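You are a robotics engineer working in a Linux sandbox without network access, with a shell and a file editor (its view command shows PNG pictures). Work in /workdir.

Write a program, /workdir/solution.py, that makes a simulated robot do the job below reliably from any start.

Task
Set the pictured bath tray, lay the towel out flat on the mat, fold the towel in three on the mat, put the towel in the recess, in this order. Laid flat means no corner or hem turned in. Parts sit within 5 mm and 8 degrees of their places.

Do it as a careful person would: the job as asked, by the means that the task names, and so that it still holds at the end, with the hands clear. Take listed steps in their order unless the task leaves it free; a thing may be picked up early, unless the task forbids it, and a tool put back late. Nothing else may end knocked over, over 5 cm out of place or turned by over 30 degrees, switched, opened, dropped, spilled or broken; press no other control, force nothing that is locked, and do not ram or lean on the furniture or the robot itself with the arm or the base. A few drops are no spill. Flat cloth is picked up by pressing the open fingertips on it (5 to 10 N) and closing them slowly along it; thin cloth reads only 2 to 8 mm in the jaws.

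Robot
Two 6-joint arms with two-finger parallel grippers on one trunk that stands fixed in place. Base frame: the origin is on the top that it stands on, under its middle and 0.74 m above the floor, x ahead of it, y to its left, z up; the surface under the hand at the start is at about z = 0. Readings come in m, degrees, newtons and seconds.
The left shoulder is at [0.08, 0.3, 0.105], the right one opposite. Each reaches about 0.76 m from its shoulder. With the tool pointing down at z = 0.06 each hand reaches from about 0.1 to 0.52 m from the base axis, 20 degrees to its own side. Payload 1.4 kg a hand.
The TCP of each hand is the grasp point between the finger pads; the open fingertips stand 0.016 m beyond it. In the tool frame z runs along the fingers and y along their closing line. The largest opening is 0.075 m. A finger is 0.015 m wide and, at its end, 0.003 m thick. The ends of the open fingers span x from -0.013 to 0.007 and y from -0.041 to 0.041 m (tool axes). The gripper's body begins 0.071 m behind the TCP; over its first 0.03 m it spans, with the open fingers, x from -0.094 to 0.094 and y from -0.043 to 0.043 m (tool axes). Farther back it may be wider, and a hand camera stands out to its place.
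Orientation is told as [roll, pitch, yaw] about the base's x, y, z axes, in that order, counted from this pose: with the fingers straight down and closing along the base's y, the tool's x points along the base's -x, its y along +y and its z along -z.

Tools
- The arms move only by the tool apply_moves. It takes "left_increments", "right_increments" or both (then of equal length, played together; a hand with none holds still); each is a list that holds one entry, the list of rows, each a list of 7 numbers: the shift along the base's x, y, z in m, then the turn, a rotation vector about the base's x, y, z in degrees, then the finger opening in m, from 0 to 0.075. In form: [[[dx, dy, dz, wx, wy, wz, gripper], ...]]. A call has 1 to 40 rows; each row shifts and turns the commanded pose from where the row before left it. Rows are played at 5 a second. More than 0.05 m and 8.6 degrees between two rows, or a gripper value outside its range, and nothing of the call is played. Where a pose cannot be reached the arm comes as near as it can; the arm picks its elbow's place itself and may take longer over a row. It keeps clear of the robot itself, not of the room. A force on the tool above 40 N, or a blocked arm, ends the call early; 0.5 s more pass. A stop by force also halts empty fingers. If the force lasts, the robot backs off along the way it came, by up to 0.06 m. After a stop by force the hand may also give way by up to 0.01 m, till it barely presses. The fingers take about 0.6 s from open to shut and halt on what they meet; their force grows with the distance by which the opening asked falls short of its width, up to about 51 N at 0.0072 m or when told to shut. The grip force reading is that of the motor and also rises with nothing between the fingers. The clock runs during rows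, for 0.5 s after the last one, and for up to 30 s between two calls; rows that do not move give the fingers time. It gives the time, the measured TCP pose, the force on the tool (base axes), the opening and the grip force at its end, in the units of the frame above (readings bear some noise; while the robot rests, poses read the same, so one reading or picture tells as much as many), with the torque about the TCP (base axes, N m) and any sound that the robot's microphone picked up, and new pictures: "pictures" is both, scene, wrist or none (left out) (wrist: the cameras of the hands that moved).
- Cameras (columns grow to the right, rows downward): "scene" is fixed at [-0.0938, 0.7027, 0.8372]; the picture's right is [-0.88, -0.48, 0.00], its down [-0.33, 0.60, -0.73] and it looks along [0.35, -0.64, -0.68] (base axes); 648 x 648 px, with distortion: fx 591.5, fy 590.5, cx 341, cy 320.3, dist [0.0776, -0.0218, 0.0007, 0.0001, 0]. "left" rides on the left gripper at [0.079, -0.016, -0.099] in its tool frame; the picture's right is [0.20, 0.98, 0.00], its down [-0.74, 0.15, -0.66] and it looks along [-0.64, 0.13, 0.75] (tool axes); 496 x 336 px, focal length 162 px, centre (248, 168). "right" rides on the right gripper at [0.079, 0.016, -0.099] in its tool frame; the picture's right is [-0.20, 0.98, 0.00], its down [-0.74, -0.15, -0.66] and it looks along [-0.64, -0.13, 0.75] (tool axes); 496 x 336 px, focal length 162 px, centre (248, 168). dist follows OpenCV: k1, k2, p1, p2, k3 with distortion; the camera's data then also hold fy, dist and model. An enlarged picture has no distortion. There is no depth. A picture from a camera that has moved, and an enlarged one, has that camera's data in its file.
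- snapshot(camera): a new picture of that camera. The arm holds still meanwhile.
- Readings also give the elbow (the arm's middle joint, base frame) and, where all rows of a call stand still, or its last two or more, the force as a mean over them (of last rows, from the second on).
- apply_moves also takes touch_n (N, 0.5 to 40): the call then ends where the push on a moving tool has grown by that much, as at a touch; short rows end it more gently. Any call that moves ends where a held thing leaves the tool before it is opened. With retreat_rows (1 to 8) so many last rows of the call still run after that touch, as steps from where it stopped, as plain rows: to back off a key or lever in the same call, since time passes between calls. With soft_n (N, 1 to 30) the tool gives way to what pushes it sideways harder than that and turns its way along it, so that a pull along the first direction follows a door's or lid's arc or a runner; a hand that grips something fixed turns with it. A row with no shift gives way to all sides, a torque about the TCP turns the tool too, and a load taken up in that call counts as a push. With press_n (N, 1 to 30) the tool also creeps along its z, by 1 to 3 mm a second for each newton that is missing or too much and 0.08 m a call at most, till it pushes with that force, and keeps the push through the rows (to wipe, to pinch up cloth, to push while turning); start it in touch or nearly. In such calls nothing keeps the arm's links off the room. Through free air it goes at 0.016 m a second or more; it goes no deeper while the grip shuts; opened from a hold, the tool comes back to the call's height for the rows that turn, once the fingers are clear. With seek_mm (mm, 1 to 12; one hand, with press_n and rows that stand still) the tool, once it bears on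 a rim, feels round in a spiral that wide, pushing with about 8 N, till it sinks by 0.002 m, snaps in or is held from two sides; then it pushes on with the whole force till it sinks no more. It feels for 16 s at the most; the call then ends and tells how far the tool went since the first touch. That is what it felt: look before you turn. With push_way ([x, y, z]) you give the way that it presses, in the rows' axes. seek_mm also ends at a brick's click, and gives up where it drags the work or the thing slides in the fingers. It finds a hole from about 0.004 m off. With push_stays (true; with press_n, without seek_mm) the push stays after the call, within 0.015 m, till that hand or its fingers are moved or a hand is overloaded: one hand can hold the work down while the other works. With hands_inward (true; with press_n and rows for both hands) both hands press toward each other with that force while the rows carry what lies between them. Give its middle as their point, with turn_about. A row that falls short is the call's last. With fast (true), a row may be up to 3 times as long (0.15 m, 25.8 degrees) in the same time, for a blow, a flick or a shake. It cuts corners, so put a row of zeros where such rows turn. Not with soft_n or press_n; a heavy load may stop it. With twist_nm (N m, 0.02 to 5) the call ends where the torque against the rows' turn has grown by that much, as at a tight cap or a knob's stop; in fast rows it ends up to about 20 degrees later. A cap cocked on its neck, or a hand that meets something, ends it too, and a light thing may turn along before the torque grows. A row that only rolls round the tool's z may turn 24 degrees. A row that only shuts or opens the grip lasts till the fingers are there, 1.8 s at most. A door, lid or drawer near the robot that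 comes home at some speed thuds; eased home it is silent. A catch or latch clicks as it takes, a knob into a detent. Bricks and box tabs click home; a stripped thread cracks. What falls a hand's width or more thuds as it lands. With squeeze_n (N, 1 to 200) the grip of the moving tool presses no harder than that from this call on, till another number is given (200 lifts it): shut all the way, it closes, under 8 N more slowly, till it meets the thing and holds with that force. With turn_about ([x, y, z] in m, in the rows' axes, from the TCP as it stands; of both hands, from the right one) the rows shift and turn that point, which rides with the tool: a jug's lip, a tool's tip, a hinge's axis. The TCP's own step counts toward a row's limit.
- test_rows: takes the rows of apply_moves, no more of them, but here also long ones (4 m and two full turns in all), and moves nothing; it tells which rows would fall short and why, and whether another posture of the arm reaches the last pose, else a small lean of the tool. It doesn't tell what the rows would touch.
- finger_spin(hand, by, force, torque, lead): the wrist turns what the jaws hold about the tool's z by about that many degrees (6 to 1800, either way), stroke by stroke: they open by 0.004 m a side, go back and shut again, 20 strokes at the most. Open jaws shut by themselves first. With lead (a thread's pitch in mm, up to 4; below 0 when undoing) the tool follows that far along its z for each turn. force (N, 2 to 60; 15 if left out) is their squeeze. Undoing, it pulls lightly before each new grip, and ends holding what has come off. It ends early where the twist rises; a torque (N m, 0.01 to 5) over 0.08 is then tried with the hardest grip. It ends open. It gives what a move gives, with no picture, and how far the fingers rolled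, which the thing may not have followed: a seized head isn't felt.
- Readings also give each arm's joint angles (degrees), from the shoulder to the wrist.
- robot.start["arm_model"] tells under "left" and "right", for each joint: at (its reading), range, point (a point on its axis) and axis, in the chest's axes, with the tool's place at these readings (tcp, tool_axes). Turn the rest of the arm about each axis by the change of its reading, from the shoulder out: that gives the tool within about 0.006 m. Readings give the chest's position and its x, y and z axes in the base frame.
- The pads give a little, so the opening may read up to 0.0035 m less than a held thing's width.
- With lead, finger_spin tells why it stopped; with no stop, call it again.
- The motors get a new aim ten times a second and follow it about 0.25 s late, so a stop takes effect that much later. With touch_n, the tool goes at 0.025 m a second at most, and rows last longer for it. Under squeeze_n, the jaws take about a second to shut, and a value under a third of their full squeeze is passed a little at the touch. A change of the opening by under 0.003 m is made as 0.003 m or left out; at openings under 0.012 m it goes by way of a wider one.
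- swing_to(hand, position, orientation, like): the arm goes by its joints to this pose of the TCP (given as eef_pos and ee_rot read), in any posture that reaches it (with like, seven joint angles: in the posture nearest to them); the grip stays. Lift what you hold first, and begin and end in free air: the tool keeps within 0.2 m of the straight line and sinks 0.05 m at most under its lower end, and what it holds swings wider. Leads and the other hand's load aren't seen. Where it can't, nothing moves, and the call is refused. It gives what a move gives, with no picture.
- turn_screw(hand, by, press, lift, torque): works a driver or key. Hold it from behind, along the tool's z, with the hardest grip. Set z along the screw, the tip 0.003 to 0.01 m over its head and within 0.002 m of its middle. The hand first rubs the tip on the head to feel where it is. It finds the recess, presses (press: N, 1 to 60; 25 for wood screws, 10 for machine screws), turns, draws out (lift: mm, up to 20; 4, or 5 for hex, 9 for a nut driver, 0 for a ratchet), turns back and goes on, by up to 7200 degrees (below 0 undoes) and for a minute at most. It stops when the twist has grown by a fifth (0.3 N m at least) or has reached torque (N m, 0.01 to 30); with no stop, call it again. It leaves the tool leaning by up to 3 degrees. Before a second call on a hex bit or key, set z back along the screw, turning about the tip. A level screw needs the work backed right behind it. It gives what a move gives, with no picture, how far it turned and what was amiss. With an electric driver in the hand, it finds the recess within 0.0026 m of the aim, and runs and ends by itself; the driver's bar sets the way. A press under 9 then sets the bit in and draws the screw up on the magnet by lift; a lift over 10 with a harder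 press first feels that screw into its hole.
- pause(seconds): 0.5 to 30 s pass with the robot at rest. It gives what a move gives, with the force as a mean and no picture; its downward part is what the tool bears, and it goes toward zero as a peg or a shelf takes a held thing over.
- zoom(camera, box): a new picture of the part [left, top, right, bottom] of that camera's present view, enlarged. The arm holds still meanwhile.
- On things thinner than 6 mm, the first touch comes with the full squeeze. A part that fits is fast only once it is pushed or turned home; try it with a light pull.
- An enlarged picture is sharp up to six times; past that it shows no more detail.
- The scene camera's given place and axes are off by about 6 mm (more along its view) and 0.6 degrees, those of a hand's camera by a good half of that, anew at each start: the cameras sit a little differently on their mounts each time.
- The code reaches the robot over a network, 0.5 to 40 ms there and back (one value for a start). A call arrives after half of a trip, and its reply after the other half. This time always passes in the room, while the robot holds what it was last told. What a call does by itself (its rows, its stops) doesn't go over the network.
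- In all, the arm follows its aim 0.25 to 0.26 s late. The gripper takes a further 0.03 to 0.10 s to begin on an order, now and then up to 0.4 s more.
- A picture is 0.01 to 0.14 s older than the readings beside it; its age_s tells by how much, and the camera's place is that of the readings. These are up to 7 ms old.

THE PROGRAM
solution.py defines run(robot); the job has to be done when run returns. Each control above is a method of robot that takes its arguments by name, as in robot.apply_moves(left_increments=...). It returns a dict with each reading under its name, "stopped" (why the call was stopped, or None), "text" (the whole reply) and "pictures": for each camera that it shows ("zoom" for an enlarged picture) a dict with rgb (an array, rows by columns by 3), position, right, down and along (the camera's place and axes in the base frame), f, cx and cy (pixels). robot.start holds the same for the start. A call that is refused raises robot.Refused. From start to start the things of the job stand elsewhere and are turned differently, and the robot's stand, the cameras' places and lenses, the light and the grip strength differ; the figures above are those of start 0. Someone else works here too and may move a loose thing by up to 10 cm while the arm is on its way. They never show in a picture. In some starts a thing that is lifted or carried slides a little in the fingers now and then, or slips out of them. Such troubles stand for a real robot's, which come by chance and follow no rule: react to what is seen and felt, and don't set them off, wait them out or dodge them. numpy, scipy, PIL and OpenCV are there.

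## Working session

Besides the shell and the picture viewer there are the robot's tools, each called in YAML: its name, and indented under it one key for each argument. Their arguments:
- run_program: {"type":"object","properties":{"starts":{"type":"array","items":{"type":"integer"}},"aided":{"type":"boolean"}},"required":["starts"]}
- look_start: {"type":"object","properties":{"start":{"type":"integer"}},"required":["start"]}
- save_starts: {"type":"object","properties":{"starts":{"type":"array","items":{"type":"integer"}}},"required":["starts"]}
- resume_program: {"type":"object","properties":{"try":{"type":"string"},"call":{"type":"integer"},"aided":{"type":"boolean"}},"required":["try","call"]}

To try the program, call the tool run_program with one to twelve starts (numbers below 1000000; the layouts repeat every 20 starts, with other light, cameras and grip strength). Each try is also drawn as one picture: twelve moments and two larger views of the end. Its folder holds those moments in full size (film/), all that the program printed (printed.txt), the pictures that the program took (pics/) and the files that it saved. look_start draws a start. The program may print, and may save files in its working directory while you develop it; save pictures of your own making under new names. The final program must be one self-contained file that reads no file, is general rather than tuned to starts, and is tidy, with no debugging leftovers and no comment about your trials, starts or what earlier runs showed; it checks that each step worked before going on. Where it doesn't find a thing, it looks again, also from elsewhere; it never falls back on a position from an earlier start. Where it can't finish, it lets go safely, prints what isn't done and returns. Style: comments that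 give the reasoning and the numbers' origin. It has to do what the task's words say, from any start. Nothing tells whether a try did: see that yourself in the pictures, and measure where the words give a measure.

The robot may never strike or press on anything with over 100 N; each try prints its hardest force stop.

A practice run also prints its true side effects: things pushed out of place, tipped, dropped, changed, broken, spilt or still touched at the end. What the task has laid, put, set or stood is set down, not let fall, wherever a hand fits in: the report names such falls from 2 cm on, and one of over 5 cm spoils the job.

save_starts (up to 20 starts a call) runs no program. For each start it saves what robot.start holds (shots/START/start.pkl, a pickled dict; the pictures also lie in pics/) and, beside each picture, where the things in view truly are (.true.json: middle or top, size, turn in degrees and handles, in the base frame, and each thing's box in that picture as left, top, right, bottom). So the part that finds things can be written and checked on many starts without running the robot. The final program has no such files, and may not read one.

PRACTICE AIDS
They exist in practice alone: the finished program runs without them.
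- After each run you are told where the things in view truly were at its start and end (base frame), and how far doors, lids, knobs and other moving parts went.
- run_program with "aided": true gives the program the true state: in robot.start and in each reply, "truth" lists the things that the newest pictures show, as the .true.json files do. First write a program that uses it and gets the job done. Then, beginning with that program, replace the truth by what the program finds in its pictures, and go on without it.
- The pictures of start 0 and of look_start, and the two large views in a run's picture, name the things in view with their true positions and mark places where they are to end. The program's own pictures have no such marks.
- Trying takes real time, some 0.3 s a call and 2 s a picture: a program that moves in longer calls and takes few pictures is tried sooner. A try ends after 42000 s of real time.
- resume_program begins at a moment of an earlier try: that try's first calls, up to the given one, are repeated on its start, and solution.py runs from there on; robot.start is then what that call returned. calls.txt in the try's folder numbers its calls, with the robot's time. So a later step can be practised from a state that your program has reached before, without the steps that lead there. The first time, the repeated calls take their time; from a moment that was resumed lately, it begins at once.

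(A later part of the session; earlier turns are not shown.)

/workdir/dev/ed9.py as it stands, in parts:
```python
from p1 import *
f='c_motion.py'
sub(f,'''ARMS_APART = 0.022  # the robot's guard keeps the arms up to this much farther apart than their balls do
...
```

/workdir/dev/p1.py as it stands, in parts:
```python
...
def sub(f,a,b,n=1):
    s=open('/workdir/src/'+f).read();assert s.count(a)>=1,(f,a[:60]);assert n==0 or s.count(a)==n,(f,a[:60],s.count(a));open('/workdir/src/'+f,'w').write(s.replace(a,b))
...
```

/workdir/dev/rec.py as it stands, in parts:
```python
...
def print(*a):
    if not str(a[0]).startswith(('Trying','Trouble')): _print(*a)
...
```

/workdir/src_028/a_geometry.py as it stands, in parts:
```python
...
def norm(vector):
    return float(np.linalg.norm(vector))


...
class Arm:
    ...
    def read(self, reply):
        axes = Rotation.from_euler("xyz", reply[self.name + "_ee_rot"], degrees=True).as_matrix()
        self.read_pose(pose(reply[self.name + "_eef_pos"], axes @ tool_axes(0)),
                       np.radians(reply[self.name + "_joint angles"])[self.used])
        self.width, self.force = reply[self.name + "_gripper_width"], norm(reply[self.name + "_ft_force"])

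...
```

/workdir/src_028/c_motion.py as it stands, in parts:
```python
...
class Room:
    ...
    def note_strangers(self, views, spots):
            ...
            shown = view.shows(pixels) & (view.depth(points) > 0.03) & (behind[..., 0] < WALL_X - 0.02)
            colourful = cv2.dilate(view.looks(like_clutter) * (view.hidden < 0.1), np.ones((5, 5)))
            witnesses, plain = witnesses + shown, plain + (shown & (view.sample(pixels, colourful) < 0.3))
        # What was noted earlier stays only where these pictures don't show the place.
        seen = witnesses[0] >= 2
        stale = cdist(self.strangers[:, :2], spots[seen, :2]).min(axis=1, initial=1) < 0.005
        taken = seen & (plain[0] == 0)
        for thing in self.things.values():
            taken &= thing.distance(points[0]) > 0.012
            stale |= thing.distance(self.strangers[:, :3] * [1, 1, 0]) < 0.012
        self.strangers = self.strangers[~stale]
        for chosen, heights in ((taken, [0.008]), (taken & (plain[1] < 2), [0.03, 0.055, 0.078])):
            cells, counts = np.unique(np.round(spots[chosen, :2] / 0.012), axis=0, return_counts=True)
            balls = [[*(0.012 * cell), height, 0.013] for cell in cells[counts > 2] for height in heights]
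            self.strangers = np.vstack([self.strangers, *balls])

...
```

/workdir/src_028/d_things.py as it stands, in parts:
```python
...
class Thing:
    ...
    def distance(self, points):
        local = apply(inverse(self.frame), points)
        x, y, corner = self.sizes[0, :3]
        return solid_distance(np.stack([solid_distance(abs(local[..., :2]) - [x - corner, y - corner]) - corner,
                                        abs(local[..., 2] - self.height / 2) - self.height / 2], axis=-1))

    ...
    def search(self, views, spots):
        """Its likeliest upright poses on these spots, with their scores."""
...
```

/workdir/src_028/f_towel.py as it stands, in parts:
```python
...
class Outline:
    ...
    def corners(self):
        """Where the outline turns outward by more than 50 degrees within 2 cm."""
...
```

```bash
cd /workdir/dev; python3 - <<'E'
from p1 import *
sub('c_motion.py','''            taken &= thing.distance(points[0]) > 0.012
''','''            # A standing bottle's shadow is tinted, and falls right behind it from every side.
            taken &= thing.distance(points[0]) > (0.025 if thing.corners()[:, 2].max() > 0.07 else 0.012)
''')
E
python3 t130.py 028_start201 52 1 lotion 2>&1 | sed -n 2,4p; sed -n 1,400p ../src/f_towel.py
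```

```text
no strangers c0.4 t48
[]
strangers c0.4 t48


# ---------------------------------------------------------------- seeing the towel

TOWEL = 0.295  # its side, as measured on the mat
CLOTH = 0.004  # its thickness
FOLDED = TOWEL / 3 + 2 * CLOTH  # its width when folded in three

# A corner of the outline: its place, its number along the outline, its angle, the ways of
# the two edges that leave it, and how likely it is a corner of the towel itself.
Corner = collections.namedtuple("Corner", "place index angle edges trust")


class Outline:
    """The towel's outline at height z, from pictures taken from above."""

    CELL, STEP = 0.001, 0.002  # the sizes of the map's cells and of the steps along the outline

    def __init__(self, looks, mat, z):
        """`looks` are pairs of a whole picture and an enlargement of it."""
        self.z, grid = z, table_grid((0.0, 0.8), (-0.4, 0.85), self.CELL) + z * UP
        on_strip = apply(inverse(mat), grid)[..., 0] < -MAT_HALF - 0.005
        blue = np.full(grid.shape[:2], np.nan)
        for views in looks:
            seen = np.full(grid.shape[:2], np.nan)
            for view in views:
                pixels = view.project(grid)
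                shown = view.shows(pixels)
                towel, light = (view.sample(pixels, view.looks(look)) for look in (like_towel, lightness))
                # The strip that the robot stands on is as blue as the towel, but darker by a third or more.
                sure = light[shown & ~on_strip & (towel > 0.5)]
                towel *= ~on_strip | (light > (np.median(sure) if len(sure) else 0.0) - 0.22)
                seen = np.where(shown, towel, seen)
            blue = np.fmin(blue, seen)  # what stands up spreads in each picture, but to different sides
        mask = cv2.morphologyEx((blue > 0.5).astype(np.uint8), cv2.MORPH_OPEN, np.ones((3, 3)))
        mask = cv2.morphologyEx(mask, cv2.MORPH_CLOSE, np.ones((5, 5)))
        patches = cv2.connectedComponents(mask)[1]
        largest = np.bincount(patches[~on_strip & (mask > 0)], minlength=1).argmax()
        contours, _ = cv2.findContours(mask * (patches == largest), cv2.RETR_EXTERNAL, cv2.CHAIN_APPROX_NONE)
        contour = max(contours, key=cv2.contourArea, default=np.zeros((1, 1, 2), np.int32))
        self.area = cv2.contourArea(contour) * self.CELL ** 2
        self.found = self.area > 0.003
        if self.found:
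            columns, rows = contour[:, 0].T
            unseen = cv2.dilate(np.isnan(blue).astype(np.uint8), np.ones((7, 7)))
            self.cut = grid[rows, columns][unseen[rows, columns] > 0] * [1, 1, 0]  # where only the sight of it ends
            self.whole = len(self.cut) < 10
            points = ndimage.gaussian_filter1d(grid[rows, columns] * [1, 1, 0], 1.5, axis=0, mode="wrap")
            anticlockwise = np.cross(points, np.roll(points, -1, axis=0))[:, 2].sum() > 0
            self.points = along_outline(points if anticlockwise else points[::-1], self.STEP)[0]
            moments = cv2.moments(contour)
            self.middle = grid[round(moments["m01"] / moments["m00"]), round(moments["m10"] / moments["m00"])] * [1, 1, 0]
            self.fit_box(heading(mat[:3, 0]))

    def fit_box(self, yaw):
        """The smallest rectangle round it, with its x axis nearest to this heading."""
        turn = wrap(cv2.minAreaRect((1000 * self.points[:, :2]).astype(np.float32))[2] * DEG - yaw, 90 * DEG)
        local = self.points @ rot((yaw + turn) * UP)
        low, high = local.min(axis=0), local.max(axis=0)
        self.box = flat_pose(0, 0, yaw + turn) @ pose((low + high) / 2)
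        self.size = (high - low)[:2]
        self.fill = self.area / self.size.prod()
        self.quad = {signs: self.square_corner(signs) for signs in itertools.product((-1, 1), repeat=2)}
        self.blunt = cdist(list(self.quad.values()), self.points).min(axis=1).max()  # a corner turned in shows here
        self.shortest = min(norm(self.quad[x, y] - self.quad[-y, x]) for x, y in self.quad)  # and a wrinkled hem here

    def square_corner(self, signs):
        """Where the two edges meet that run toward a corner of the box, each fitted from 1.5 to 6 cm off."""
        local = apply(inverse(self.box), self.points)[:, :2] * signs
        tip = local[local.sum(axis=1).argmax()]
        lines = []
        for axis in (0, 1):
            back, aside = (tip - local)[:, 1 - axis], abs(tip - local)[:, axis]
            edge = local[(back > 0.015) & (back < 0.06) & (aside < 0.012 + 0.5 * back)]
            lines.append(np.polyfit(edge[:, 1 - axis], edge[:, axis], 1) if len(edge) > 5 else (0, tip[axis]))
        (a, b), (c, d) = lines
        return apply(self.box, [*(np.linalg.solve([[1, -a], [-c, 1]], [b, d]) * signs), 0])

    def stretch(self, first, count):
        """So many steps of the outline from a point on; backward if negative."""
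        return self.points[(first + np.sign(count) * np.arange(abs(count) + 1)) % len(self.points)]

    def corners(self):
        """Where the outline turns outward by more than 50 degrees within 2 cm."""
        back, ahead = (np.roll(self.points, k, axis=0) - self.points for k in (10, -10))
        angles = (np.arctan2(back[:, 1], back[:, 0]) - np.arctan2(ahead[:, 1], ahead[:, 0])) % (2 * math.pi)
        corners = []
        for k in np.flatnonzero((angles == ndimage.minimum_filter1d(angles, 21, mode="wrap")) & (angles < 130 * DEG)):
            sides = [self.stretch(k, count) for count in (25, -25)]
            edges = [unit(side[17] - side[3]) for side in sides]
            angle = math.acos(edges[0] @ edges[1])
            # A real corner is square with straight hems where it lies flat, and pointed where it curls.
            square = math.exp(-((angle / DEG - 87) / 16) ** 2 - (max(map(bow, sides)) / 0.005) ** 2)
            trust = max(square, np.interp(angle / DEG, (60, 95, 125), (0.65, 0.45, 0.15)))
            seen = cdist([self.points[k]], self.cut).min(initial=1) > 0.006
            corners.append(Corner(self.points[k], k, angle, edges, trust if seen else 0.1))
        return corners

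    def hem(self, one, other):
        """The shorter stretch of outline between two corners."""
        return self.stretch(one.index, round(wrap(other.index - one.index, len(self.points))))

    def hem_corner(self, signs):
        """A corner of a towel that lies about square."""
        place = self.quad[signs]
        edges = [unit(self.quad[other] - place) for other in ((-signs[0], signs[1]), (signs[0], -signs[1]))]
        return Corner(place, None, 90 * DEG, edges, 1.0)

    def agrees(self, view):
        """Whether a picture shows the towel's edge about where the outline has it; deep shade hides much of it."""
        inward = np.cross(UP, np.gradient(self.points, axis=0)) / self.STEP
        inner, outer = (view.project(self.points + side * 0.01 * inward + self.z * UP) for side in (1, -1))
        shown = view.shows(inner) & view.shows(outer) & (view.depth(self.points) > 0.05)
        inside, outside = (view.sample(pixels, view.looks(like_towel))[shown] > 0.5 for pixels in (inner, outer))
        return shown.sum() < 60 or np.mean(inside & ~outside) > 0.25


def bow(points):
    """How far a line of points strays from the straight line between its ends."""
    return abs(np.cross(unit(points[-1] - points[0]), points - points[0])[:, 2]).max()


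# ---------------------------------------------------------------- pinching the towel

RIDGE = 0.006  # what a pinched ridge of cloth reads
WIDE_PINCH = 0.048  # surer than PINCH, as it gathers more cloth, but a towel hangs less evenly from it
DOWN = [0, 0, -1]
# Out of the cameras' way, with the hands above all that stands on the table (degrees).
REST = {"left": (-35, -15, 90, 80, 90, 0), "right": (0, -15, 90, 80, 90, 0)}

# A way to pinch: its cost, the spot between the fingertips, the heading of the closing line,
# the opening, and how steeply the closing line rises along its heading.
Pinch = collections.namedtuple("Pinch", "cost spot closing opening slope", defaults=[0.0])


def corner_pinches(corner, toward, opening):
    """Ways to pinch a corner, the hem toward this place being the one that is to be held.

    Flat cloth buckles best when the fingers close along a hem; a curled point is gripped across."""
    hem, side = sorted(corner.edges, key=lambda edge: -edge @ (toward - corner.place))
    if corner.angle < 68 * DEG:
        middle = unit(hem + side)
        spot = corner.place + np.clip(0.012 / math.tan(corner.angle / 2), 0.022, 0.036) * opening / PINCH * middle
        return [Pinch(0.0, spot, heading(middle) + 90 * DEG, opening), Pinch(0.9, spot, heading(middle), opening)]
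    return [Pinch(cost, corner.place + (opening / 2 + 0.005) * along + 0.015 * other, heading(along), opening)
            for cost, along, other in ((0.0, hem, side), (0.5, side, hem))]


def yaw_of(tool):
    """The yaw of a tool whose closing line is about level."""
    return heading(tool[:3, 1]) - 90 * DEG


def upright(tool, z, shift=0.0):
    """The tool with its fingers straight down, and their tips shifted and at this height."""
    return tips_at((tips_of(tool) + shift) * [1, 1, 0] + z * UP, tool_axes(yaw_of(tool)))


class ClothHands:
    """Both hands' ways of looking at cloth, pinching it, carrying it and letting it go.

    A plan is {arm: (pose, pinch)}. A stage is {arm: pose}, and stages are passed in their order."""

    def __init__(self, rig):
        self.rig, self.mat = rig, rig.survey.mat
        self.arms = self.left, self.right = rig.arms
        self.sides = {self.left: 1, self.right: -1}
        self.expected = apply(self.mat, [0, 2 * MAT_HALF, 0])  # where to look first: beside the mat
        self.misses, self.doubted = 0, False
        self.last, self.failed = [], []  # the poses of the last pinch, and of those that led to trouble

    @property
    def opening(self):
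        """The opening for pinching up a corner; each miss changes it."""
        return PINCH if self.misses % 2 == 0 else WIDE_PINCH

    def rest(self, arm):
        return np.radians(REST[arm.name])

    def floor(self, place):
        """The height of what the cloth lies on at a place."""
        local = apply(inverse(self.rig.survey.tray), place)[:2]
        if (abs(local - [0, RECESS_Y]) < RECESS_HALF - 0.008).all():
            return RECESS_FLOOR
        return TRAY_TOP if (abs(local) < TRAY_HALF + 0.005).all() else 0.0

    def look(self, z=CLOTH):
        """The towel's outline. It looks again from other sides while a part is hidden, and elsewhere if it sees none."""
        rig, arm = self.rig, self.left
        places = [apply(self.mat, place) for place in ([0, 0, 0], [0, 0.45, 0], [0, -0.25, 0], [-0.15, 0.2, 0], [0.1, 0.6, 0])]
        covers = [apply(rig.survey.tray, CARD), *(thing.corners() for thing in rig.room.things.values())]
        looks, rim = [], rectangle((0, 0), (0.17, 0.17), 0.0, 0.085, 0.0)[:, :3]
        for _ in range(10):
            try:
                if abs(self.right.q - self.rest(self.right)).max() > 3 * DEG:
                    rig.travel(self.right, self.rest(self.right))
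                view = rig.look_at(arm, self.expected + rim, 0.42, 85 * DEG, [view for view, _ in looks])
            except Trouble as trouble:
                self.recover(trouble)
                continue
            looks.append([each.without(covers) for each in (view, rig.look_closer(arm, view, self.expected + 1.15 * rim))])
            outline = Outline(looks, rig.survey.mat, z)
            if outline.found:
                self.expected = outline.middle
                if outline.whole or len(looks) == 3:
                    note('TOWEL', view.fitted, len(looks), outline.whole, round(outline.area / TOWEL ** 2, 3), 'size', outline.size, 'fill', round(outline.fill, 3), 'blunt', round(outline.blunt, 4), 'short', round(outline.shortest, 3), 'at', outline.box[:2, 3], round(heading(outline.box[:3, 0]) / DEG), towel_truth(rig))
                    return outline
            elif places:
                self.expected, looks = places.pop(0), []
        raise Trouble("the towel was not found")

    # -- planning

    def gap(self, arm, q, width, beside=None):
        """The arm's clearance from all but the table; the other arm rests unless told otherwise."""
        beside = self.rest(self.rig.other(arm)) if beside is None else beside
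        return self.rig.gap(arm, q, width, beside=beside, near=("table",))

    def pinch_poses(self, arm, pinches):
        """(cost, pose, pinch) for the ways in which an arm can do these pinches, the cheapest first.

        Both fingertips must bear on the table, so the hand leans only about its closing line.
        On the tray's rim they could grip the tray through the cloth."""
        options, pinches = [], [pinch for pinch in pinches if self.floor(pinch.spot) < TRAY_TOP]
        for pinch, side, off in itertools.product(pinches, (-90, 90), (0, -12, 12, -24, 24)):
            for tilt in sorted(range(-44, 45, 4), key=abs):
                axes = tool_axes(pinch.closing + (side + off) * DEG, tilt * DEG)
                axes = rot(pinch.slope * level(pinch.closing - 90 * DEG)) @ axes
                tool = pose(pinch.spot + self.floor(pinch.spot) * UP - axes @ bearing_edge(tilt * DEG), axes)
                low, high = (arm.solve(shifted(tool, z * UP), 5 * DEG) for z in (-0.01, 0.03))
                if low is not None and high is not None and min(arm.own_gap(q, pinch.opening) for q in (low, high)) > 0.003:
                    if self.gap(arm, arm.solve(tool, 0.0), pinch.opening) > 0:
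                        repeats = sum(norm((tool - old)[:3] * [1, 1, 1, 10]) < 0.4 for old in self.failed)
                        cost = pinch.cost + abs(off) / 30 + (tilt / 35) ** 2 + strain(arm, low) / 2 + repeats
                        options.append((cost, tool, pinch))
                    break
        return sorted(options, key=lambda option: option[0])

    def clear(self, stages):
        """Whether the arms reach all these stages, and keep clear of the room and of each other there."""
        for stage in stages:
            postures = {arm: leaning(arm, tool, strict=True) for arm, tool in stage.items()}
            if any(q is None for q in postures.values()):
                return False
            if any(self.gap(arm, q, PINCH, postures.get(self.rig.other(arm))) < 0 for arm, q in postures.items()):
                return False
        return True

    def plan(self, pinches, judge):
        """The cheapest way for the hands to do one of their pinches {arm: pinches} and go on from there.

        judge(tools) gives the cost of going on from the shut hands' poses, and its stages.
        Returns cost and plan, or infinity and None."""
        ranked = []
        for options in itertools.product(*(self.pinch_poses(arm, pinches[arm])[:12] for arm in pinches)):
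            plan = {arm: option[1:] for arm, option in zip(pinches, options)}
            tools = {arm: tool for arm, (tool, _) in plan.items()}
            shifts = self.giving_way(tools, {arm: pinch.opening - RIDGE for arm, (_, pinch) in plan.items()})
            shut = {arm: shifted(tool, shifts[arm]) for arm, tool in tools.items()}
            cost, later = judge(shut)
            hovers = [{arm: shifted(tool, 0.1 * UP) for arm, tool in stage.items()} for stage in (tools, shut)]
            ranked.append((cost + sum(option[0] for option in options), plan, [tools, *hovers, *later[::-1]]))
        for cost, plan, stages in sorted(ranked, key=lambda entry: entry[0])[:60]:
            if self.clear(stages):
                return cost, plan
        return math.inf, None

    # -- doing

    @staticmethod
    def giving_way(tools, gathered):
        """How far each of two hands has to shift as it closes, so that its inner finger stays put."""
        middle = np.mean([tips_of(tool) for tool in tools.values()], axis=0)
        return {arm: gathered[arm] / 2 * (unit(middle - tips_of(tool)) @ tool[:3, 1]) * tool[:3, 1]
                for arm, tool in tools.items()}

    def stroke(self, shifts, widths, **options):
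        """Work the fingers through these openings {arm: five of them} while the hands shift."""
        paths = {arm: [straight(arm, shifted(arm.hand(), shift))(share) for share in np.linspace(0.2, 1, 5)]
                 for arm, shift in shifts.items()}
        self.rig.move({arm: [q for q in path if q is not None] for arm, path in paths.items()}, widths, **options)

    def pinch(self, plan, outline):
        """Pinch up the cloth as planned. Returns the hands' poses."""
        rig, tools = self.rig, {arm: tool for arm, (tool, _) in plan.items()}
        self.last = list(tools.values())
        note('pinch', {a.name: (p.spot[:2], round(yaw_of(T) / DEG), round(math.acos(-T[2, 2]) / DEG), p.cost, p.opening) for a, (T, p) in plan.items()})
        rig.travel_together({arm: leaning(arm, shifted(tools[arm], 0.1 * UP)) if arm in plan else self.rest(arm)
                             for arm in self.arms})
        rig.set_grip({arm: pinch.opening for arm, (_, pinch) in plan.items()})
        # A fresh overview has just confirmed a towel that was doubted, so it is not doubted twice running.
        self.doubted = not any([outline.agrees(rig.look(arm)) for arm in plan]) and not self.doubted
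        if self.doubted:
            self.last = []
            raise Trouble("the towel is no longer where it was")
        rig.sweep({arm: [shifted(tool, 0.03 * UP)] for arm, tool in tools.items()})
        low = {arm: shifted(tool, (outline.z + 0.007) * UP) for arm, tool in tools.items()}
        rig.slide(low)
        rig.settle(low, 0.002)
        rig.move({arm: [] for arm in plan}, rest=9, press_n=7, push_way=DOWN)
        state(rig, 'pressed')
        self.stroke(self.giving_way(tools, {arm: pinch.opening - RIDGE for arm, (_, pinch) in plan.items()}),
                    {arm: np.linspace(0.8, 0, 5) * pinch.opening for arm, (_, pinch) in plan.items()},
                    squeeze_n=200, press_n=7, push_way=DOWN)
        state(rig, 'shut')
        self.check_hold(plan)
        held = {arm: tips_at(tips_of(arm.hand()), tool[:3, :3]) for arm, tool in tools.items()}
        self.unload(plan)
        state(rig, 'unloaded')
        return held

    def unload(self, arms):
        """Pressing leaves the command some 2 cm under the table; only a move that ends in free air shows how far."""
        self.rig.sweep({arm: [shifted(arm.hand(), 0.03 * UP)] for arm in arms}, 0.02)

    def check_hold(self, arms):
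        if min(arm.width for arm in arms) < 0.0015:
            self.misses += 1
            raise Trouble("the fingers have no hold on the towel")

    def haul(self, stages, step=0.025):
        """Pass the stages with the cloth in the fingers."""
        self.rig.sweep({arm: [stage[arm] for stage in stages] for arm in stages[0]}, step)
        self.check_hold(stages[0])

    def release(self, plan, stage, smooth=False):
        """Let go at this stage, giving the cloth back the room that the pinch took, and rise.

        To smooth it, the fingers bear on it lightly as they open, which undoes the pinch's ridge."""
        rig, press = self.rig, {"press_n": 4, "push_way": DOWN} if smooth else {}
        rig.settle({arm: arm.hand(leaning(arm, tool)) for arm, tool in stage.items()}, 0.002 if smooth else 0.005)
        if smooth:
            rig.move({arm: [] for arm in plan}, rest=4, **press)
        state(rig, 'down')
        widths = {arm: np.linspace(RIDGE, pinch.opening + 0.005 * smooth, 6)[1:] for arm, (_, pinch) in plan.items()}
        self.stroke(self.giving_way({arm: arm.hand() for arm in plan}, {arm: RIDGE - widths[arm][-1] for arm in plan}),
                    widths, **press)
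        state(rig, 'released')
        if smooth:
            self.unload(plan)
        self.rise(plan)

    def rise(self, arms):
        self.rig.sweep({arm: [shifted(arm.hand(), (z - tips_of(arm.hand())[2]) * UP) for z in (0.07, 0.12)] for arm in arms})

    def recover(self, trouble):
        print(f"Trying again: {trouble}.")
        note('TROUBLE', trouble)
        self.failed, self.last = self.failed[-6:] + self.last, []
        self.let_go()
        with excused():  # one arm may bar the other's way
            self.rig.travel_together({arm: self.rest(arm) for arm in self.arms})

    def let_go(self):
        """Put down whatever cloth is still held, open the fingers and raise the hands."""
        holding = [arm for arm in self.arms if arm.grip < RIDGE and arm.width > 0.0015]
        for arms in (holding, holding[:1], holding[1:]):  # together if that can be done
            lows = {arm: self.floor(tips_of(arm.hand())) + 0.015 for arm in arms}
            lows = {arm: [upright(arm.hand(), z)] for arm, z in lows.items() if tips_of(arm.hand())[2] > z + 0.012}
            if lows:
                with excused():
                    self.rig.sweep(lows, 0.025)
        low = [arm for arm in self.arms if tips_of(arm.hand())[2] < 0.11 or arm in holding]
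        for arm in low:
            with excused():
                self.rig.set_grip({arm: max(arm.grip, PINCH)}, rest=1)
                self.unload([arm])
        self.rig.part()
        for arm in low:
            with excused():
                self.rise([arm])


# ---------------------------------------------------------------- spreading, folding and carrying

FOLDING_HEIGHT = 0.022  # of the fingertips over the cloth while a fold rolls on, so that the held hem clears it


class TowelHandler(ClothHands):
    """Spreads the towel, folds it and carries it to the recess, judging each step by its outline."""

    def __init__(self, rig):
        super().__init__(rig)
        # Some of the room that the mat leaves round the towel is used to bring it where both arms reach
        # best; there is little to spare between the card at the far side, the left arm's foot and the tray.
        self.target = self.mat @ pose(np.clip(apply(inverse(self.mat), [0.352, 0.06, 0]), [-0.01, -0.008, 0], [0.004, 0.01, 0]))

    def drag(self, outline, routes):
        """Pull the towel by a corner along the first possible route (places on the mat), so that it unrolls."""
        for route in routes:
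            stops = apply(self.mat, [[x, y, 0.04] for x, y in route])
            way, options = unit((stops[-1] - outline.middle) * [1, 1, 0]), []

            def stages(tools, stops=stops):
                (arm, tool), = tools.items()
                keys = [upright(tool, 0.1 if self.floor(tips_of(tool)) else 0.04)]
                for stop in stops:
                    bearing = arm.bearing(stop)
                    keys.append(tips_at(stop, tool_axes(bearing + np.clip(wrap(yaw_of(tool) - bearing), -1.3, 1.3))))
                return [{arm: key} for key in (*keys, upright(keys[-1], 0.008))]
```

```bash
cd /workdir/dev; sed -n 400,790p ../src/f_towel.py
```

```text
                return [{arm: key} for key in (*keys, upright(keys[-1], 0.008))]

            for corner, arm in itertools.product(outline.corners(), self.arms):
                lead = unit(corner.place - outline.middle) @ way
                options.append((2.5 * (1 - corner.trust) + 3 * (1 - lead) + (arm is self.right), corner, arm))
            best = (math.inf, None)
            for cost, corner, arm in sorted(options, key=lambda option: option[0]):
                if cost < best[0] and self.sides[arm] * apply(inverse(self.mat), corner.place)[1] > -0.2:
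                    extra, plan = self.plan({arm: corner_pinches(corner, outline.middle, self.opening)},
                                            lambda tools: (0, stages(tools)))
                    best = min(best, (cost + extra, plan), key=lambda entry: entry[0])
            if best[1]:
                keys = stages(self.pinch(best[1], outline))
                self.haul(keys[:1])
                self.haul(keys[1:])
                self.release(best[1], keys[-1], smooth=True)
                self.expected = stops[-1] * [1, 1, 0] - 0.17 * way
                return
        raise Trouble("no corner of the towel is in reach")

    def lay_stages(self, tools, side, span, insets, hang=0.1, reach=TOWEL / 2):
        """From the pinch up into the air (three stages), to a place `hang` short of the target's middle,
        and down to a hem that lies `reach` beyond it on this side (1: far). Insets tell how far
        inside its corner each hand holds.

        The hands are well under way when the free hem touches down, or it would be tucked under. They
        sink on an arc within the cloth's length, and tow it only at the end, which draws it smooth."""
        across = tips_of(tools[self.left]) - tips_of(tools[self.right])
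        turn = wrap(heading(self.target[:3, 1]) - heading(across))
        # A short span leaves it open on which side the rest hangs, so it keeps away from the tray.
        middle = (insets[self.right][1] - insets[self.left][1]) / 2 + max((TOWEL - span) / 2 - 0.04, 0)
        start, touch = -side * hang, TOWEL - np.mean([inset[0] for inset in insets.values()])
        keys, twist = {}, 0.0
        for arm in self.arms:
            yaw = np.clip(wrap(yaw_of(tools[arm]) + turn), *sorted(self.sides[arm] * np.radians([-100, 50])))
            twist += abs(wrap(yaw_of(tools[arm]) + turn - yaw))
            end = side * (reach - insets[arm][0])
            profile = [(-side * 0.085, 0.34)] + [(start + share * (end - start), touch + z) for share, z in (
                (0, 0.04), (0, 0.012), (0.12, -0.008), (0.34, -0.05), (0.57, -0.105), (0.76, -0.165), (0.91, -0.22))]
            keys[arm] = [upright(tools[arm], 0.05)] + [
                tips_at(apply(self.target, [x, middle + self.sides[arm] * span / 2, z]), tool_axes(yaw))
                for x, z in (*profile, (end, 0.015), (end, 0.007))]
        centre = sum(tips_of(key) for arm in self.arms for key in keys[arm][:2]) / 4
        for arm in self.arms:  # halfway up, the hem has made half of its turn
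            place = centre + self.sides[arm] * span / 2 * level(heading(across) + turn / 2)
            keys[arm].insert(1, tips_at(place, between(*keys[arm][:2], 0.5)[:3, :3]))
        return [dict(zip(self.arms, poses)) for poses in zip(*keys.values())], twist

    def plan_lay(self, outline, preferred):
        """The best pair of corners by which to hang the towel up and lay it out, or None."""
        corners, pairs = outline.corners(), []
        for one, other in itertools.permutations(corners, 2):
            across, hem = one.place - other.place, outline.hem(one, other)
            if not 0.13 < norm(across) < TOWEL + 0.03 or across @ self.target[:3, 1] < -0.2 * norm(across):
                continue
            # Neighbouring corners are a hem's length apart along the outline, and no other lies between.
            worth = one.trust * other.trust * np.interp(norm(across), (0.13, 0.29), (0.35, 1))
            worth *= np.interp(len(hem) * outline.STEP, (0.2, 0.285, 0.34, 0.5), (0.5, 1, 1, 0.35))
            for corner in corners:
                if cdist([corner.place], hem[5:-5]).min() == 0:
                    worth *= 1 - 0.7 * corner.trust
            taut = bow(hem) < 0.012 and norm(across) > TOWEL - 0.015
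            side = 1 if np.cross(across, outline.middle - one.place)[2] > 0 else -1
            cost = -2 * math.log(worth) - taut - 1.5 * (side == preferred)
            pairs.append((cost, one, other, side, taut))
        best = (math.inf, None)
        for cost, one, other, side, taut in sorted(pairs, key=lambda pair: pair[0])[:8]:
            def judge(tools, side=side):
                span = norm(tips_of(tools[self.left]) - tips_of(tools[self.right]))
                stages, twist = self.lay_stages(tools, side, span, dict.fromkeys(self.arms, (0.015, 0)))
                return 1.5 * twist, stages

            if cost < best[0]:
                extra, plan = self.plan({self.left: corner_pinches(one, other.place, self.opening),
                                         self.right: corner_pinches(other, one.place, self.opening)}, judge)
                note('  pair', one.place[:2], round(one.angle / DEG), round(one.trust, 2), other.place[:2], round(other.angle / DEG), round(other.trust, 2), side, taut, round(cost, 1), round(extra, 1))
                if cost + 0.6 * extra < best[0]:
                    best = (cost + 0.6 * extra, (plan, {self.left: one.place, self.right: other.place}, side, taut))
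        return best[1]

    def lay(self, outline, plan, corners, side, taut):
        """Hang the towel up by two corners, so that its folds fall out, and lay it out on the mat."""
        along, insets = unit(corners[self.left] - corners[self.right]), {}
        for arm, (tool, pinch) in plan.items():  # the cloth leaves the pinch at the inner finger
            ways = np.array([side * np.cross(UP, along), -self.sides[arm] * along])
            inset = ways @ (pinch.spot - corners[arm]) + (pinch.opening - RIDGE) / 2 * abs(ways @ tool[:3, 1])
            insets[arm] = np.clip(inset, 0.01, 0.045)
        tools = self.pinch(plan, outline)
        span = norm(tips_of(tools[self.left]) - tips_of(tools[self.right]))
        stages, _ = self.lay_stages(tools, side, span, insets)
        self.haul(stages[:1])
        self.haul(stages[1:3], 0.03)
        state(self.rig, 'up')
        if not taut:  # the left hand pulls lightly till the hem between the hands is straight
            self.rig.move({self.left: []}, rest=20, press_n=2.5, push_way=self.target[:3, 1].tolist())
            state(self.rig, 'taut')
            self.check_hold(plan)
            span = norm(tips_of(self.left.hand()) - tips_of(self.right.hand())) - 0.004
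        # The longer the way, the smoother it lies; on the far side it has to hang clear of the card.
        for hang in np.arange(0.175 if side > 0 else 0.145, 0.099, -0.015):
            if self.clear(self.lay_stages(tools, side, span, insets, hang)[0][3:6]):
                break
        for reach in TOWEL / 2 + np.array([0.024, 0.012, 0.0]):
            stages, _ = self.lay_stages(tools, side, span, insets, hang, reach)
            if self.clear(stages[-2:]):
                break
        note('span', round(span, 3), taut, side, round(reach, 3), 'hang', round(hang, 3))
        self.haul(stages[3:4])
        self.rig.move({arm: [] for arm in plan}, rest=6)  # till it hangs still
        peek(self.rig, 'hang')
        self.haul(stages[4:5])
        self.haul(stages[5:])
        self.release(plan, stages[-1], smooth=True)
        self.expected = self.target[:3, 3]

    def plan_tow(self, outline, tucked):
        """A plan to draw a nearly flat towel smooth and square onto the target, and its stages; or None.

        It is towed by the hem that has more room before it. Pleats take up as much of the run as the
        towel falls short, a tucked hem twice as much, and 12 mm more set the other hem moving."""
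        side = -1 if apply(inverse(self.target), outline.middle)[0] > 0 else 1
        corners = {arm: outline.hem_corner((side, self.sides[arm])) for arm in self.arms}
        hem = (corners[self.left].place + corners[self.right].place) / 2
        local = {arm: apply(inverse(self.target), corner.place) for arm, corner in corners.items()}
        ahead = max(side * place[0] for place in local.values())
        line = max(TOWEL / 2, ahead + (1 + tucked) * max(TOWEL - outline.size[0], 0) + 0.012)
        line = min(line, MAT_HALF - 0.008 - side * apply(inverse(self.mat), self.target[:3, 3])[0])
        slack = np.clip(TOWEL - 0.006 - norm(local[self.left] - local[self.right]), 0, 0.03)
        pinches = {arm: [pinch._replace(cost=pinch.cost + cost) for cost, opening in ((0, WIDE_PINCH), (0.8, PINCH))
                         for pinch in corner_pinches(corner, hem, opening)] for arm, corner in corners.items()}
        for end in np.arange(line, ahead + 0.004, -0.012)[:3]:
            # The rest of the cloth follows a sideways pull only as far as it is also drawn along.
            aside = np.clip(-(local[self.left] + local[self.right])[1] / 2, *(end - ahead) * np.array([-0.4, 0.4]))
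            shifts = {arm: self.target[:3, :3] @ [side * end - place[0], aside + self.sides[arm] * slack / 2, 0]
                      for arm, place in local.items()}

            def stages(tools, shifts=shifts):
                return [{arm: upright(tool, z, share * shifts[arm]) for arm, tool in tools.items()}
                        for share, z in ((0, 0.02), (0.7, 0.025), (1, 0.015), (1, 0.007))]

            _, plan = self.plan(pinches, lambda tools: (0, stages(tools)))
            if plan:
                note('tow', side, tucked, {a.name: s[:2] for a, s in shifts.items()}, round(slack, 3))
                return plan, stages
        return None

    def tow(self, outline, plan, stages):
        keys = stages(self.pinch(plan, outline))
        self.haul(keys, 0.012)
        self.release(plan, keys[-1], smooth=True)

    def lies_square(self, outline):
        """Whether the outline is about the whole square, with every corner out, in line with the mat."""
        aside = abs(apply(inverse(self.rig.survey.mat), outline.points)[:, 1]).max()
        askew = abs(wrap(heading(outline.box[:3, 0]) - heading(self.mat[:3, 0])))
        return outline.area > 0.84 * TOWEL ** 2 and outline.blunt < 0.008 and aside < MAT_HALF and askew < 12 * DEG

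    @staticmethod
    def is_smooth(outline):
        """Whether nothing is turned in, and there is no more than a ripple.

        The least that stays turned in is about 25 mm: that takes 8 % off the area, or 10 mm off a corner."""
        return outline.area > 0.955 * TOWEL ** 2 and outline.shortest > TOWEL - 0.023 and outline.blunt < 0.007

    def is_flat(self, outline):
        on_mat = inside_rectangle(outline.points, self.rig.survey.places[3:], np.full(2, MAT_HALF)).min() > 0
        return on_mat and self.lies_square(outline) and self.is_smooth(outline)

    def spread(self):
        """Work the towel till it lies flat on the mat, with both hems in reach. Returns its outline."""
        sides, areas, tows = [], [], 0  # the lays since the last drag, and the tows since the last lay
        for rounds_left in range(24, -1, -1):
            outline = self.look()
            if self.is_flat(outline) and all(self.plan_fold(outline, side, 0.092)[0] for side in (1, -1)):
                return outline
            if rounds_left == 0:
                raise Trouble("the towel could not be laid out flat")
            aside = apply(inverse(self.target), outline.middle)[1]
            away = norm(outline.middle - self.target[:3, 3]) > 0.17
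            stuck = len(areas) >= 3 and outline.area < 1.03 * max(areas[-3:-1]) and outline.area < 0.85 * TOWEL ** 2
            square, smooth = self.lies_square(outline), self.is_smooth(outline)
            # The hem that hung freely has its true corners out, so it is taken next. But if a square
            # towel is short, that hem is likely tucked, and the other one gets a second turn.
            preferred = -1 if not sides else sides[-1] if square and sides[-2:] != 2 * sides[-1:] else -sides[-1]
            try:
                if square and tows < 2 + 2 * smooth and (tow := self.plan_tow(outline, tows == 1 and not smooth)):
                    tows += 1
                    self.tow(outline, *tow)
                elif not away and not stuck and (lay := self.plan_lay(outline, preferred)):
                    sides, areas, tows = [*sides, lay[2]], [*areas, outline.area], 0
                    self.lay(outline, *lay)
                else:
                    # Coming along the mat's diagonal, the towel trails with its sides along the mat's.
                    s, sides, areas = np.sign(aside), [], []
                    onto = [[(-0.06, 0.06 * s), (0.115, -0.135 * s)], [(0, -0.12 * s)], [(0, -0.04 * s)]]
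                    self.drag(outline, onto if away else [[(-0.03, 0.42)], [(0.08, 0.25)]])
            except Trouble as trouble:
                self.recover(trouble)

    # -- folding and carrying

    def plan_fold(self, outline, side, flap):
        """A plan to turn the far (1) or near (-1) hem over so that a flap of this width is folded in,
        and its stages; the last one only makes sure that the hands can go 5 cm farther.

        The fingers close across the hem, the outer one starting just off it: that stands the hem up
        between them, whereas a ridge along it would fall back as a pleat."""
        way = -side * outline.box[:3, 0]
        corners = {arm: outline.quad[side, self.sides[arm]] for arm in self.arms}
        hem = sum(corners.values()) / 2

        def stages(tools):
            # An arc round the fold, whose radius is about the cloth that the fingers leave free.
            end = 2 * flap - 0.068
            profile = [(flap - 0.052, 0.031), (flap - 0.031, 0.05), (flap - 0.003, 0.058),
                       ((flap + end) / 2 + 0.005, 0.045), (end, FOLDING_HEIGHT), (end + 0.05, FOLDING_HEIGHT)]
            return [{arm: upright(tool, outline.z + z, (gone - (tips_of(tool) - corners[arm]) @ way) * way)
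                     for arm, tool in tools.items()} for gone, z in profile]

        inward = (WIDE_PINCH / 2 - 0.008) * way
        pinches = {arm: [Pinch(cost, corner + inset * unit(hem - corner) + inward, heading(way), WIDE_PINCH)
                         for cost, inset in ((0.0, 0.021), (0.7, 0.038))] for arm, corner in corners.items()}
        return self.plan(pinches, lambda tools: (0, stages(tools)))[1], stages

    def width_beside(self, arm, outline):
        """How wide the towel is now at this hand's end of the fold, or NaN."""
        view, half = self.rig.look(arm), outline.size / 2
        grid = table_grid((-half[0] - 0.035, half[0] + 0.035), (half[1] - 0.07, half[1] - 0.01), 0.001)
        grid = apply(outline.box, grid[:, ::3] * [1, self.sides[arm], 1] + outline.z * UP)
        pixels = view.project(grid)
        shown = view.shows(pixels) & (apply(inverse(self.mat), grid)[..., 0] > -MAT_HALF)
        blue = ndimage.binary_opening(shown & (view.sample(pixels, view.looks(like_towel)) > 0.5), np.ones((4, 2)))
        ends = []
        for lines, seen in ((blue, shown), (blue[::-1], shown[::-1])):
            first = lines.argmax(axis=0)  # an end counts where the mat shows just beyond it
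            sure = (first >= 3) & seen[first - 3, np.arange(len(first))]
            ends.append(np.median(first[sure]) if sure.sum() > 3 else math.nan)
        return 0.001 * (len(grid) - sum(ends))

    def turn_over(self, outline, side, width):
        """Take a hem over the towel till that is only so wide.

        The fingers hold some 40 mm of cloth, and the pinch and the bend take up an uncertain
        amount. So the hands stop short, and go on by what their cameras measure."""
        way = -side * outline.box[:3, 0]
        plan, stages = self.plan_fold(outline, side, outline.size[0] - width)
        if plan is None:
            raise Trouble("the hem to be folded is out of reach")
        note('fold', side, round(outline.size[0], 3), round(width, 3))
        *keys, _ = stages(self.pinch(plan, outline))
        self.haul(keys, 0.02)
        stage, gone = keys[-1], np.zeros(2)
        aim = width - (0.003 if side > 0 else 0.007)  # a fold round two layers widens more as it is let go
        for _ in range(4):
            widths = np.array([self.width_beside(arm, outline) for arm in plan])
            note('  widths', widths, 'gone', gone, [(tips_of(a.hand()) * 1000).round() for a in plan])
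            # The fold rolls on by half the hands' way; a camera that sees nothing goes by the other.
            steps = 1.8 * (np.where(np.isnan(widths), widths[::-1], widths) - aim)
            steps = np.clip(np.where(np.isnan(steps), 0.025 - gone, steps), 0, np.minimum(0.04, 0.075 - gone))
            if steps.max() < 0.006:
                break
            stage, gone = {arm: shifted(stage[arm], step * way) for arm, step in zip(plan, steps)}, gone + steps
            self.haul([stage], 0.012)
        peek(self.rig, 'folded')
        # The hem stands upright between the fingers. As they open, the rear one stays behind it, and then tips it over.
        low = {arm: shifted(tool, ((0.012 if side > 0 else 0.014) - FOLDING_HEIGHT) * UP) for arm, tool in stage.items()}
        self.rig.sweep({arm: [tool] for arm, tool in low.items()}, 0.012)
        self.rig.settle({arm: arm.hand(leaning(arm, tool)) for arm, tool in low.items()}, 0.003)
        state(self.rig, 'down')
        self.stroke(dict.fromkeys(plan, (PINCH - RIDGE) / 2 * way), dict.fromkeys(plan, np.linspace(RIDGE, PINCH, 6)[1:]))
        self.rig.sweep({arm: [shifted(tool, ((PINCH - RIDGE) / 2 + 0.02) * way)] for arm, tool in low.items()}, 0.012)
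        state(self.rig, 'released')
        peek(self.rig, 'opened')
        self.rise(plan)

    def fold(self, outline, tolerance):
        """Fold the far third in and the near third over it. Returns the outline."""
        for side, layers in ((1, 2), (-1, 3)):
            # Folds vary by 8 mm. The first flap is aimed that much short of a third, as the second fold
            # has to go round its hem, and a long one would leave too little for the second flap.
            before = outline.size[0]
            width = 0.207 if side > 0 else max(TOWEL - before + 0.004, before / 2 + 0.003)
            for _ in range(4):
                try:
                    self.turn_over(outline, side, width)
                except Trouble as trouble:
                    self.recover(trouble)
                outline = self.look(layers * CLOTH)
                if abs(outline.size[0] - before) > 0.012 or outline.fill < 0.93:  # else it is untouched
                    break
            if not (self.is_strip(outline, 0.205, tolerance + 0.002) if side > 0 else self.is_strip(outline, FOLDED, tolerance)):
                raise Trouble("a fold did not come out straight")
        return outline

    @staticmethod
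    def is_strip(outline, width, tolerance):
        """Whether the outline is a neat rectangle of the towel's length and of this width."""
        length = outline.size.max()
        return (abs(length - TOWEL - 0.004) < 1.5 * tolerance and abs(outline.area / TOWEL - width + 0.003) < tolerance
                and outline.size.min() < width + 1.5 * tolerance)

    def end_pinches(self, arm, box, outline):
        """Ways for a hand to pinch its end of the folded towel, whose length lies along the box's y axis.

        The outer finger starts off the end and lower than the inner one, to gather all the layers."""
        return [Pinch(cost, apply(box, [0, self.sides[arm] * (outline.size.max() / 2 - inset), 0]),
                      heading(-self.sides[arm] * box[:3, 1]), 0.045, 12 * DEG) for cost, inset in ((0, 0.012), (0.5, 0.018))]

    def make_room(self, outline):
        """Draw the folded towel lengthwise toward the mat's middle, so that a finger fits behind its other end."""
        arm = self.left if apply(inverse(self.mat), outline.middle)[1] < 0 else self.right
        way = self.sides[arm] * outline.box[:3, 1]

        def stages(tools):
            return [{arm: upright(tools[arm], z, gone * way)} for gone, z in ((0, 0.02), (0.025, 0.02), (0.025, 0.012))]

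        _, plan = self.plan({arm: self.end_pinches(arm, outline.box, outline)}, lambda tools: (0, stages(tools)))
        if plan is None or outline.size[0] > outline.size[1]:
            raise Trouble("the folded towel is out of reach")
        note('make room', arm.name)
        keys = stages(self.pinch(plan, outline))
        self.haul(keys, 0.012)
        self.release(plan, keys[-1])

    def carry(self, outline):
        """Take the folded towel by both ends and lay it lengthwise into the recess, or first make room for that."""
        rig, best = self.rig, (math.inf, None, None)
        lengthwise = 0 if outline.size[1] > outline.size[0] else 90
        for spin, turn in itertools.product((lengthwise, lengthwise + 180), (90, -90)):
            box, goal = outline.box @ flat_pose(0, 0, spin * DEG), rig.survey.tray @ flat_pose(0, RECESS_Y + 0.003, turn * DEG)
            if box[1, 1] < -0.5 or box[:3, 1] @ goal[:3, 1] < -0.5:  # the arms would cross
                continue
            pinches = {arm: self.end_pinches(arm, box, outline) for arm in self.arms}

            def stages(tools, box=box, goal=goal):
                heights = [(0, 0.05), *((share, 0.085) for share in np.linspace(0.1, 1, 6)), (1, 0.05), (1, RECESS_FLOOR + 0.012)]
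                return [{arm: between(box, goal, share) @ inverse(box) @ upright(tool, z) for arm, tool in tools.items()}
                        for share, z in heights]

            cost, plan = self.plan(pinches, lambda tools: (0, stages(tools)))
            if plan:  # hands that need not lean at the end lay it down the best
                ends = stages({arm: tool for arm, (tool, _) in plan.items()})[-1]
                cost += sum((1 + arm.hand(leaning(arm, end))[2, 2]) * 8 for arm, end in ends.items())
                note('  carry', turn, round(cost, 1))
                best = min(best, (cost, plan, stages), key=lambda entry: entry[0])
        _, plan, stages = best
        if plan is None:
            return self.make_room(outline)
        keys = stages(self.pinch(plan, outline))
        self.haul(keys[:1], 0.015)
        peek(rig, 'lifted')
        self.haul(keys[1:-1])
        for arm in plan:
            rig.look(arm)  # the tray's edges correct the arm's model for this posture
        self.haul(keys[-1:], 0.012)
        self.release(plan, keys[-1])
        self.expected = apply(rig.survey.tray, [0, RECESS_Y, 0])

    def in_recess(self, outline):
        local = apply(inverse(self.rig.survey.tray), outline.points)[:, :2]
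        return (abs(local - [0, RECESS_Y]) < RECESS_HALF + 0.001).all()

    def stow(self, outline, tolerance):
        """Carry the folded towel till it lies in the recess, and still lies folded there."""
        for _ in range(5):
            try:
                self.carry(outline)
            except Trouble as trouble:
                self.recover(trouble)
            outline = self.look(self.floor(self.expected) + 3 * CLOTH)
            if not self.is_strip(outline, FOLDED, tolerance + 0.004):
                raise Trouble("the folds have come apart")
            if self.in_recess(outline):
                return
        raise Trouble("the towel does not go into the recess")

    def work(self):
        """All three steps; where one comes out badly, the towel is spread out anew, and judged a little less strictly."""
        for tolerance in (0.012, 0.014, 0.018):
            outline = self.spread()
            note('FLAT')
            try:
                outline = self.fold(outline, tolerance)
                note('FOLDED')
                return self.stow(outline, tolerance)
            except Trouble as trouble:
                self.recover(trouble)
        raise Trouble("the towel could not be folded and put into the recess")
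```

```bash
cd /workdir/runs; python3 - <<'E'
import glob,re,numpy as np
R=[]
for f in sorted(glob.glob('0[12]*_start*/notes.txt')):
    if int(f[:3])<18: continue
    L=open(f).read().split('\n')
    for i,l in enumerate(L):
        if l.endswith('] FLAT'):
            p=next(x for x in L[i::-1] if 'TOWEL ' in x and 'size' in x)
            g=re.search(r'TOWEL \w+ \d \w+ ([\d.]+) .*blunt ([\d.]+) short ([\d.]+).*\| open ([\d.]+) top ([\d.]+) (.*)',p)
            if g:
                C=np.array([[float(v) for v in c.split(',')] for c in re.findall(r'\(([^)]*)\)',g[6])])
                sides=np.linalg.norm(C-np.roll(C,1,0),axis=1)
                R.append((float(g[1]),float(g[4]),float(g[5])*1000,float(g[2])*1000,float(g[3])*1000,sides.min(),C[:,2].max(),f[:12]))
R.sort()
for r in R[:22]: print('area %.3f open %.2f top %.0f blunt %.0f short %.0f true side %.0f cz %.0f %s'%r)
print(len(R),np.unique([r[1] for r in R],return_counts=True))
E
grep -h -B3 '] FLAT' 028_start20[69]/notes.txt | grep 'TOWEL ' | cut -c1-150
```

```text
area 0.960 open 0.96 top 17 blunt 2 short 273 true side 273 cz 7 021_start29/
area 0.963 open 0.97 top 14 blunt 5 short 273 true side 279 cz 5 027_start82/
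area 0.967 open 0.98 top 11 blunt 6 short 282 true side 283 cz 6 025_start73/
area 0.967 open 0.98 top 15 blunt 2 short 275 true side 277 cz 5 020_start6/n
area 0.967 open 0.99 top 9 blunt 3 short 278 true side 286 cz 4 027_start89/
area 0.968 open 0.98 top 10 blunt 5 short 282 true side 284 cz 6 020_start2/n
area 0.969 open 0.98 top 10 blunt 4 short 278 true side 284 cz 7 021_start37/
area 0.973 open 0.98 top 10 blunt 6 short 285 true side 286 cz 4 020_start10/
area 0.973 open 0.98 top 13 blunt 2 short 281 true side 282 cz 6 026_start83/
area 0.973 open 0.98 top 14 blunt 6 short 279 true side 277 cz 5 025_start67/
area 0.973 open 0.99 top 11 blunt 2 short 284 true side 282 cz 4 021_start34/
area 0.974 open 0.98 top 12 blunt 4 short 285 true side 284 cz 4 026_start86/
area 0.974 open 0.99 top 11 blunt 6 short 286 true side 285 cz 5 026_start80/
area 0.976 open 0.99 top 8 blunt 2 short 283 true side 286 cz 4 020_start0/n
area 0.977 open 0.98 top 12 blunt 5 short 284 true side 286 cz 6 026_start77/
area 0.979 open 0.98 top 8 blunt 2 short 281 true side 290 cz 6 020_start8/n
area 0.979 open 0.98 top 9 blunt 5 short 284 true side 287 cz 6 026_start95/
area 0.979 open 0.98 top 14 blunt 4 short 278 true side 280 cz 7 026_start93/
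area 0.981 open 0.98 top 13 blunt 4 short 277 true side 279 cz 6 020_start1/n
area 0.981 open 0.99 top 9 blunt 3 short 284 true side 281 cz 7 027_start88/
area 0.982 open 0.98 top 11 blunt 4 short 288 true side 282 cz 5 025_start65/
area 0.983 open 0.98 top 7 blunt 4 short 285 true side 289 cz 5 025_start81/
58 (array([0.96, 0.97, 0.98, 0.99, 1.  ]), array([ 1,  1, 21, 19, 16]))
[349 547s] TOWEL True 1 True 0.965 size [0.292 0.3  ] fill 0.959 blunt 0.0027 short 0.274 at [0.381 0.077] 1 
[487 772s] TOWEL True 2 True 0.955 size [0.293 0.297] fill 0.958 blunt 0.004 short 0.279 at [0.321 0.173] -1 
```

```bash
cd /workdir; rm -rf src_029; cp -r src src_029; python3 dev/final.py; cp solution.py solution_029.txt; md5sum solution.py; grep -n -E "note\(|peek\(|state\(|TRUTH|LOG\b|open\(|pickle|traceback" solution.py; sed -n 1,45p solution.py
```

```text
unused globals []
unused in wood_darkens {'outer'}
unused attrs set()
3081 lines, longest 130 over 130: 0
de5d883986f7ddb316ec8aa0cb9893c0  solution.py
"""Sets the bath tray, spreads the towel on the mat, folds it in three and lays it in the tray's recess.

The arms are some degrees off their readings, so every picture of tray or mat also calibrates the
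arm that took it. The parts are found by fitting their shapes to the hand cameras' pictures, and
are watched in the fingers till they are in place. The towel is judged by its outline: it is hung
up by two corners and laid out till it is a full square, and then folded with both hands.
Each step is checked by sight, and begun again from a fresh look if it has not worked.
"""

import collections
import contextlib
import copy
import functools
import heapq
import itertools
import math
import re

import cv2
import numpy as np
from scipy import ndimage
from scipy.interpolate import make_interp_spline
from scipy.optimize import differential_evolution
from scipy.spatial.distance import cdist
from scipy.spatial.transform import Rotation

# Lengths are in metres and angles in radians unless a name or comment says degrees.
# A pose is a 4x4 matrix in the base frame.
DEG = math.pi / 180
UP = np.array([0.0, 0.0, 1.0])
FULL_OPEN = 0.075
PINCH = 0.034  # the opening from which the fingers gather a ridge of cloth
AJAR = 0.014  # nearly shut fingers hide least from the camera; below 0.012 they move slowly
TIP = 0.016  # the fingertips stand this far beyond the TCP


class Trouble(Exception):
    """A step could not be done; the text says which."""


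class CutShort(Trouble):
    """The robot could not follow a move to its end, though nothing was in the way."""


class OutOfReach(Trouble):
```

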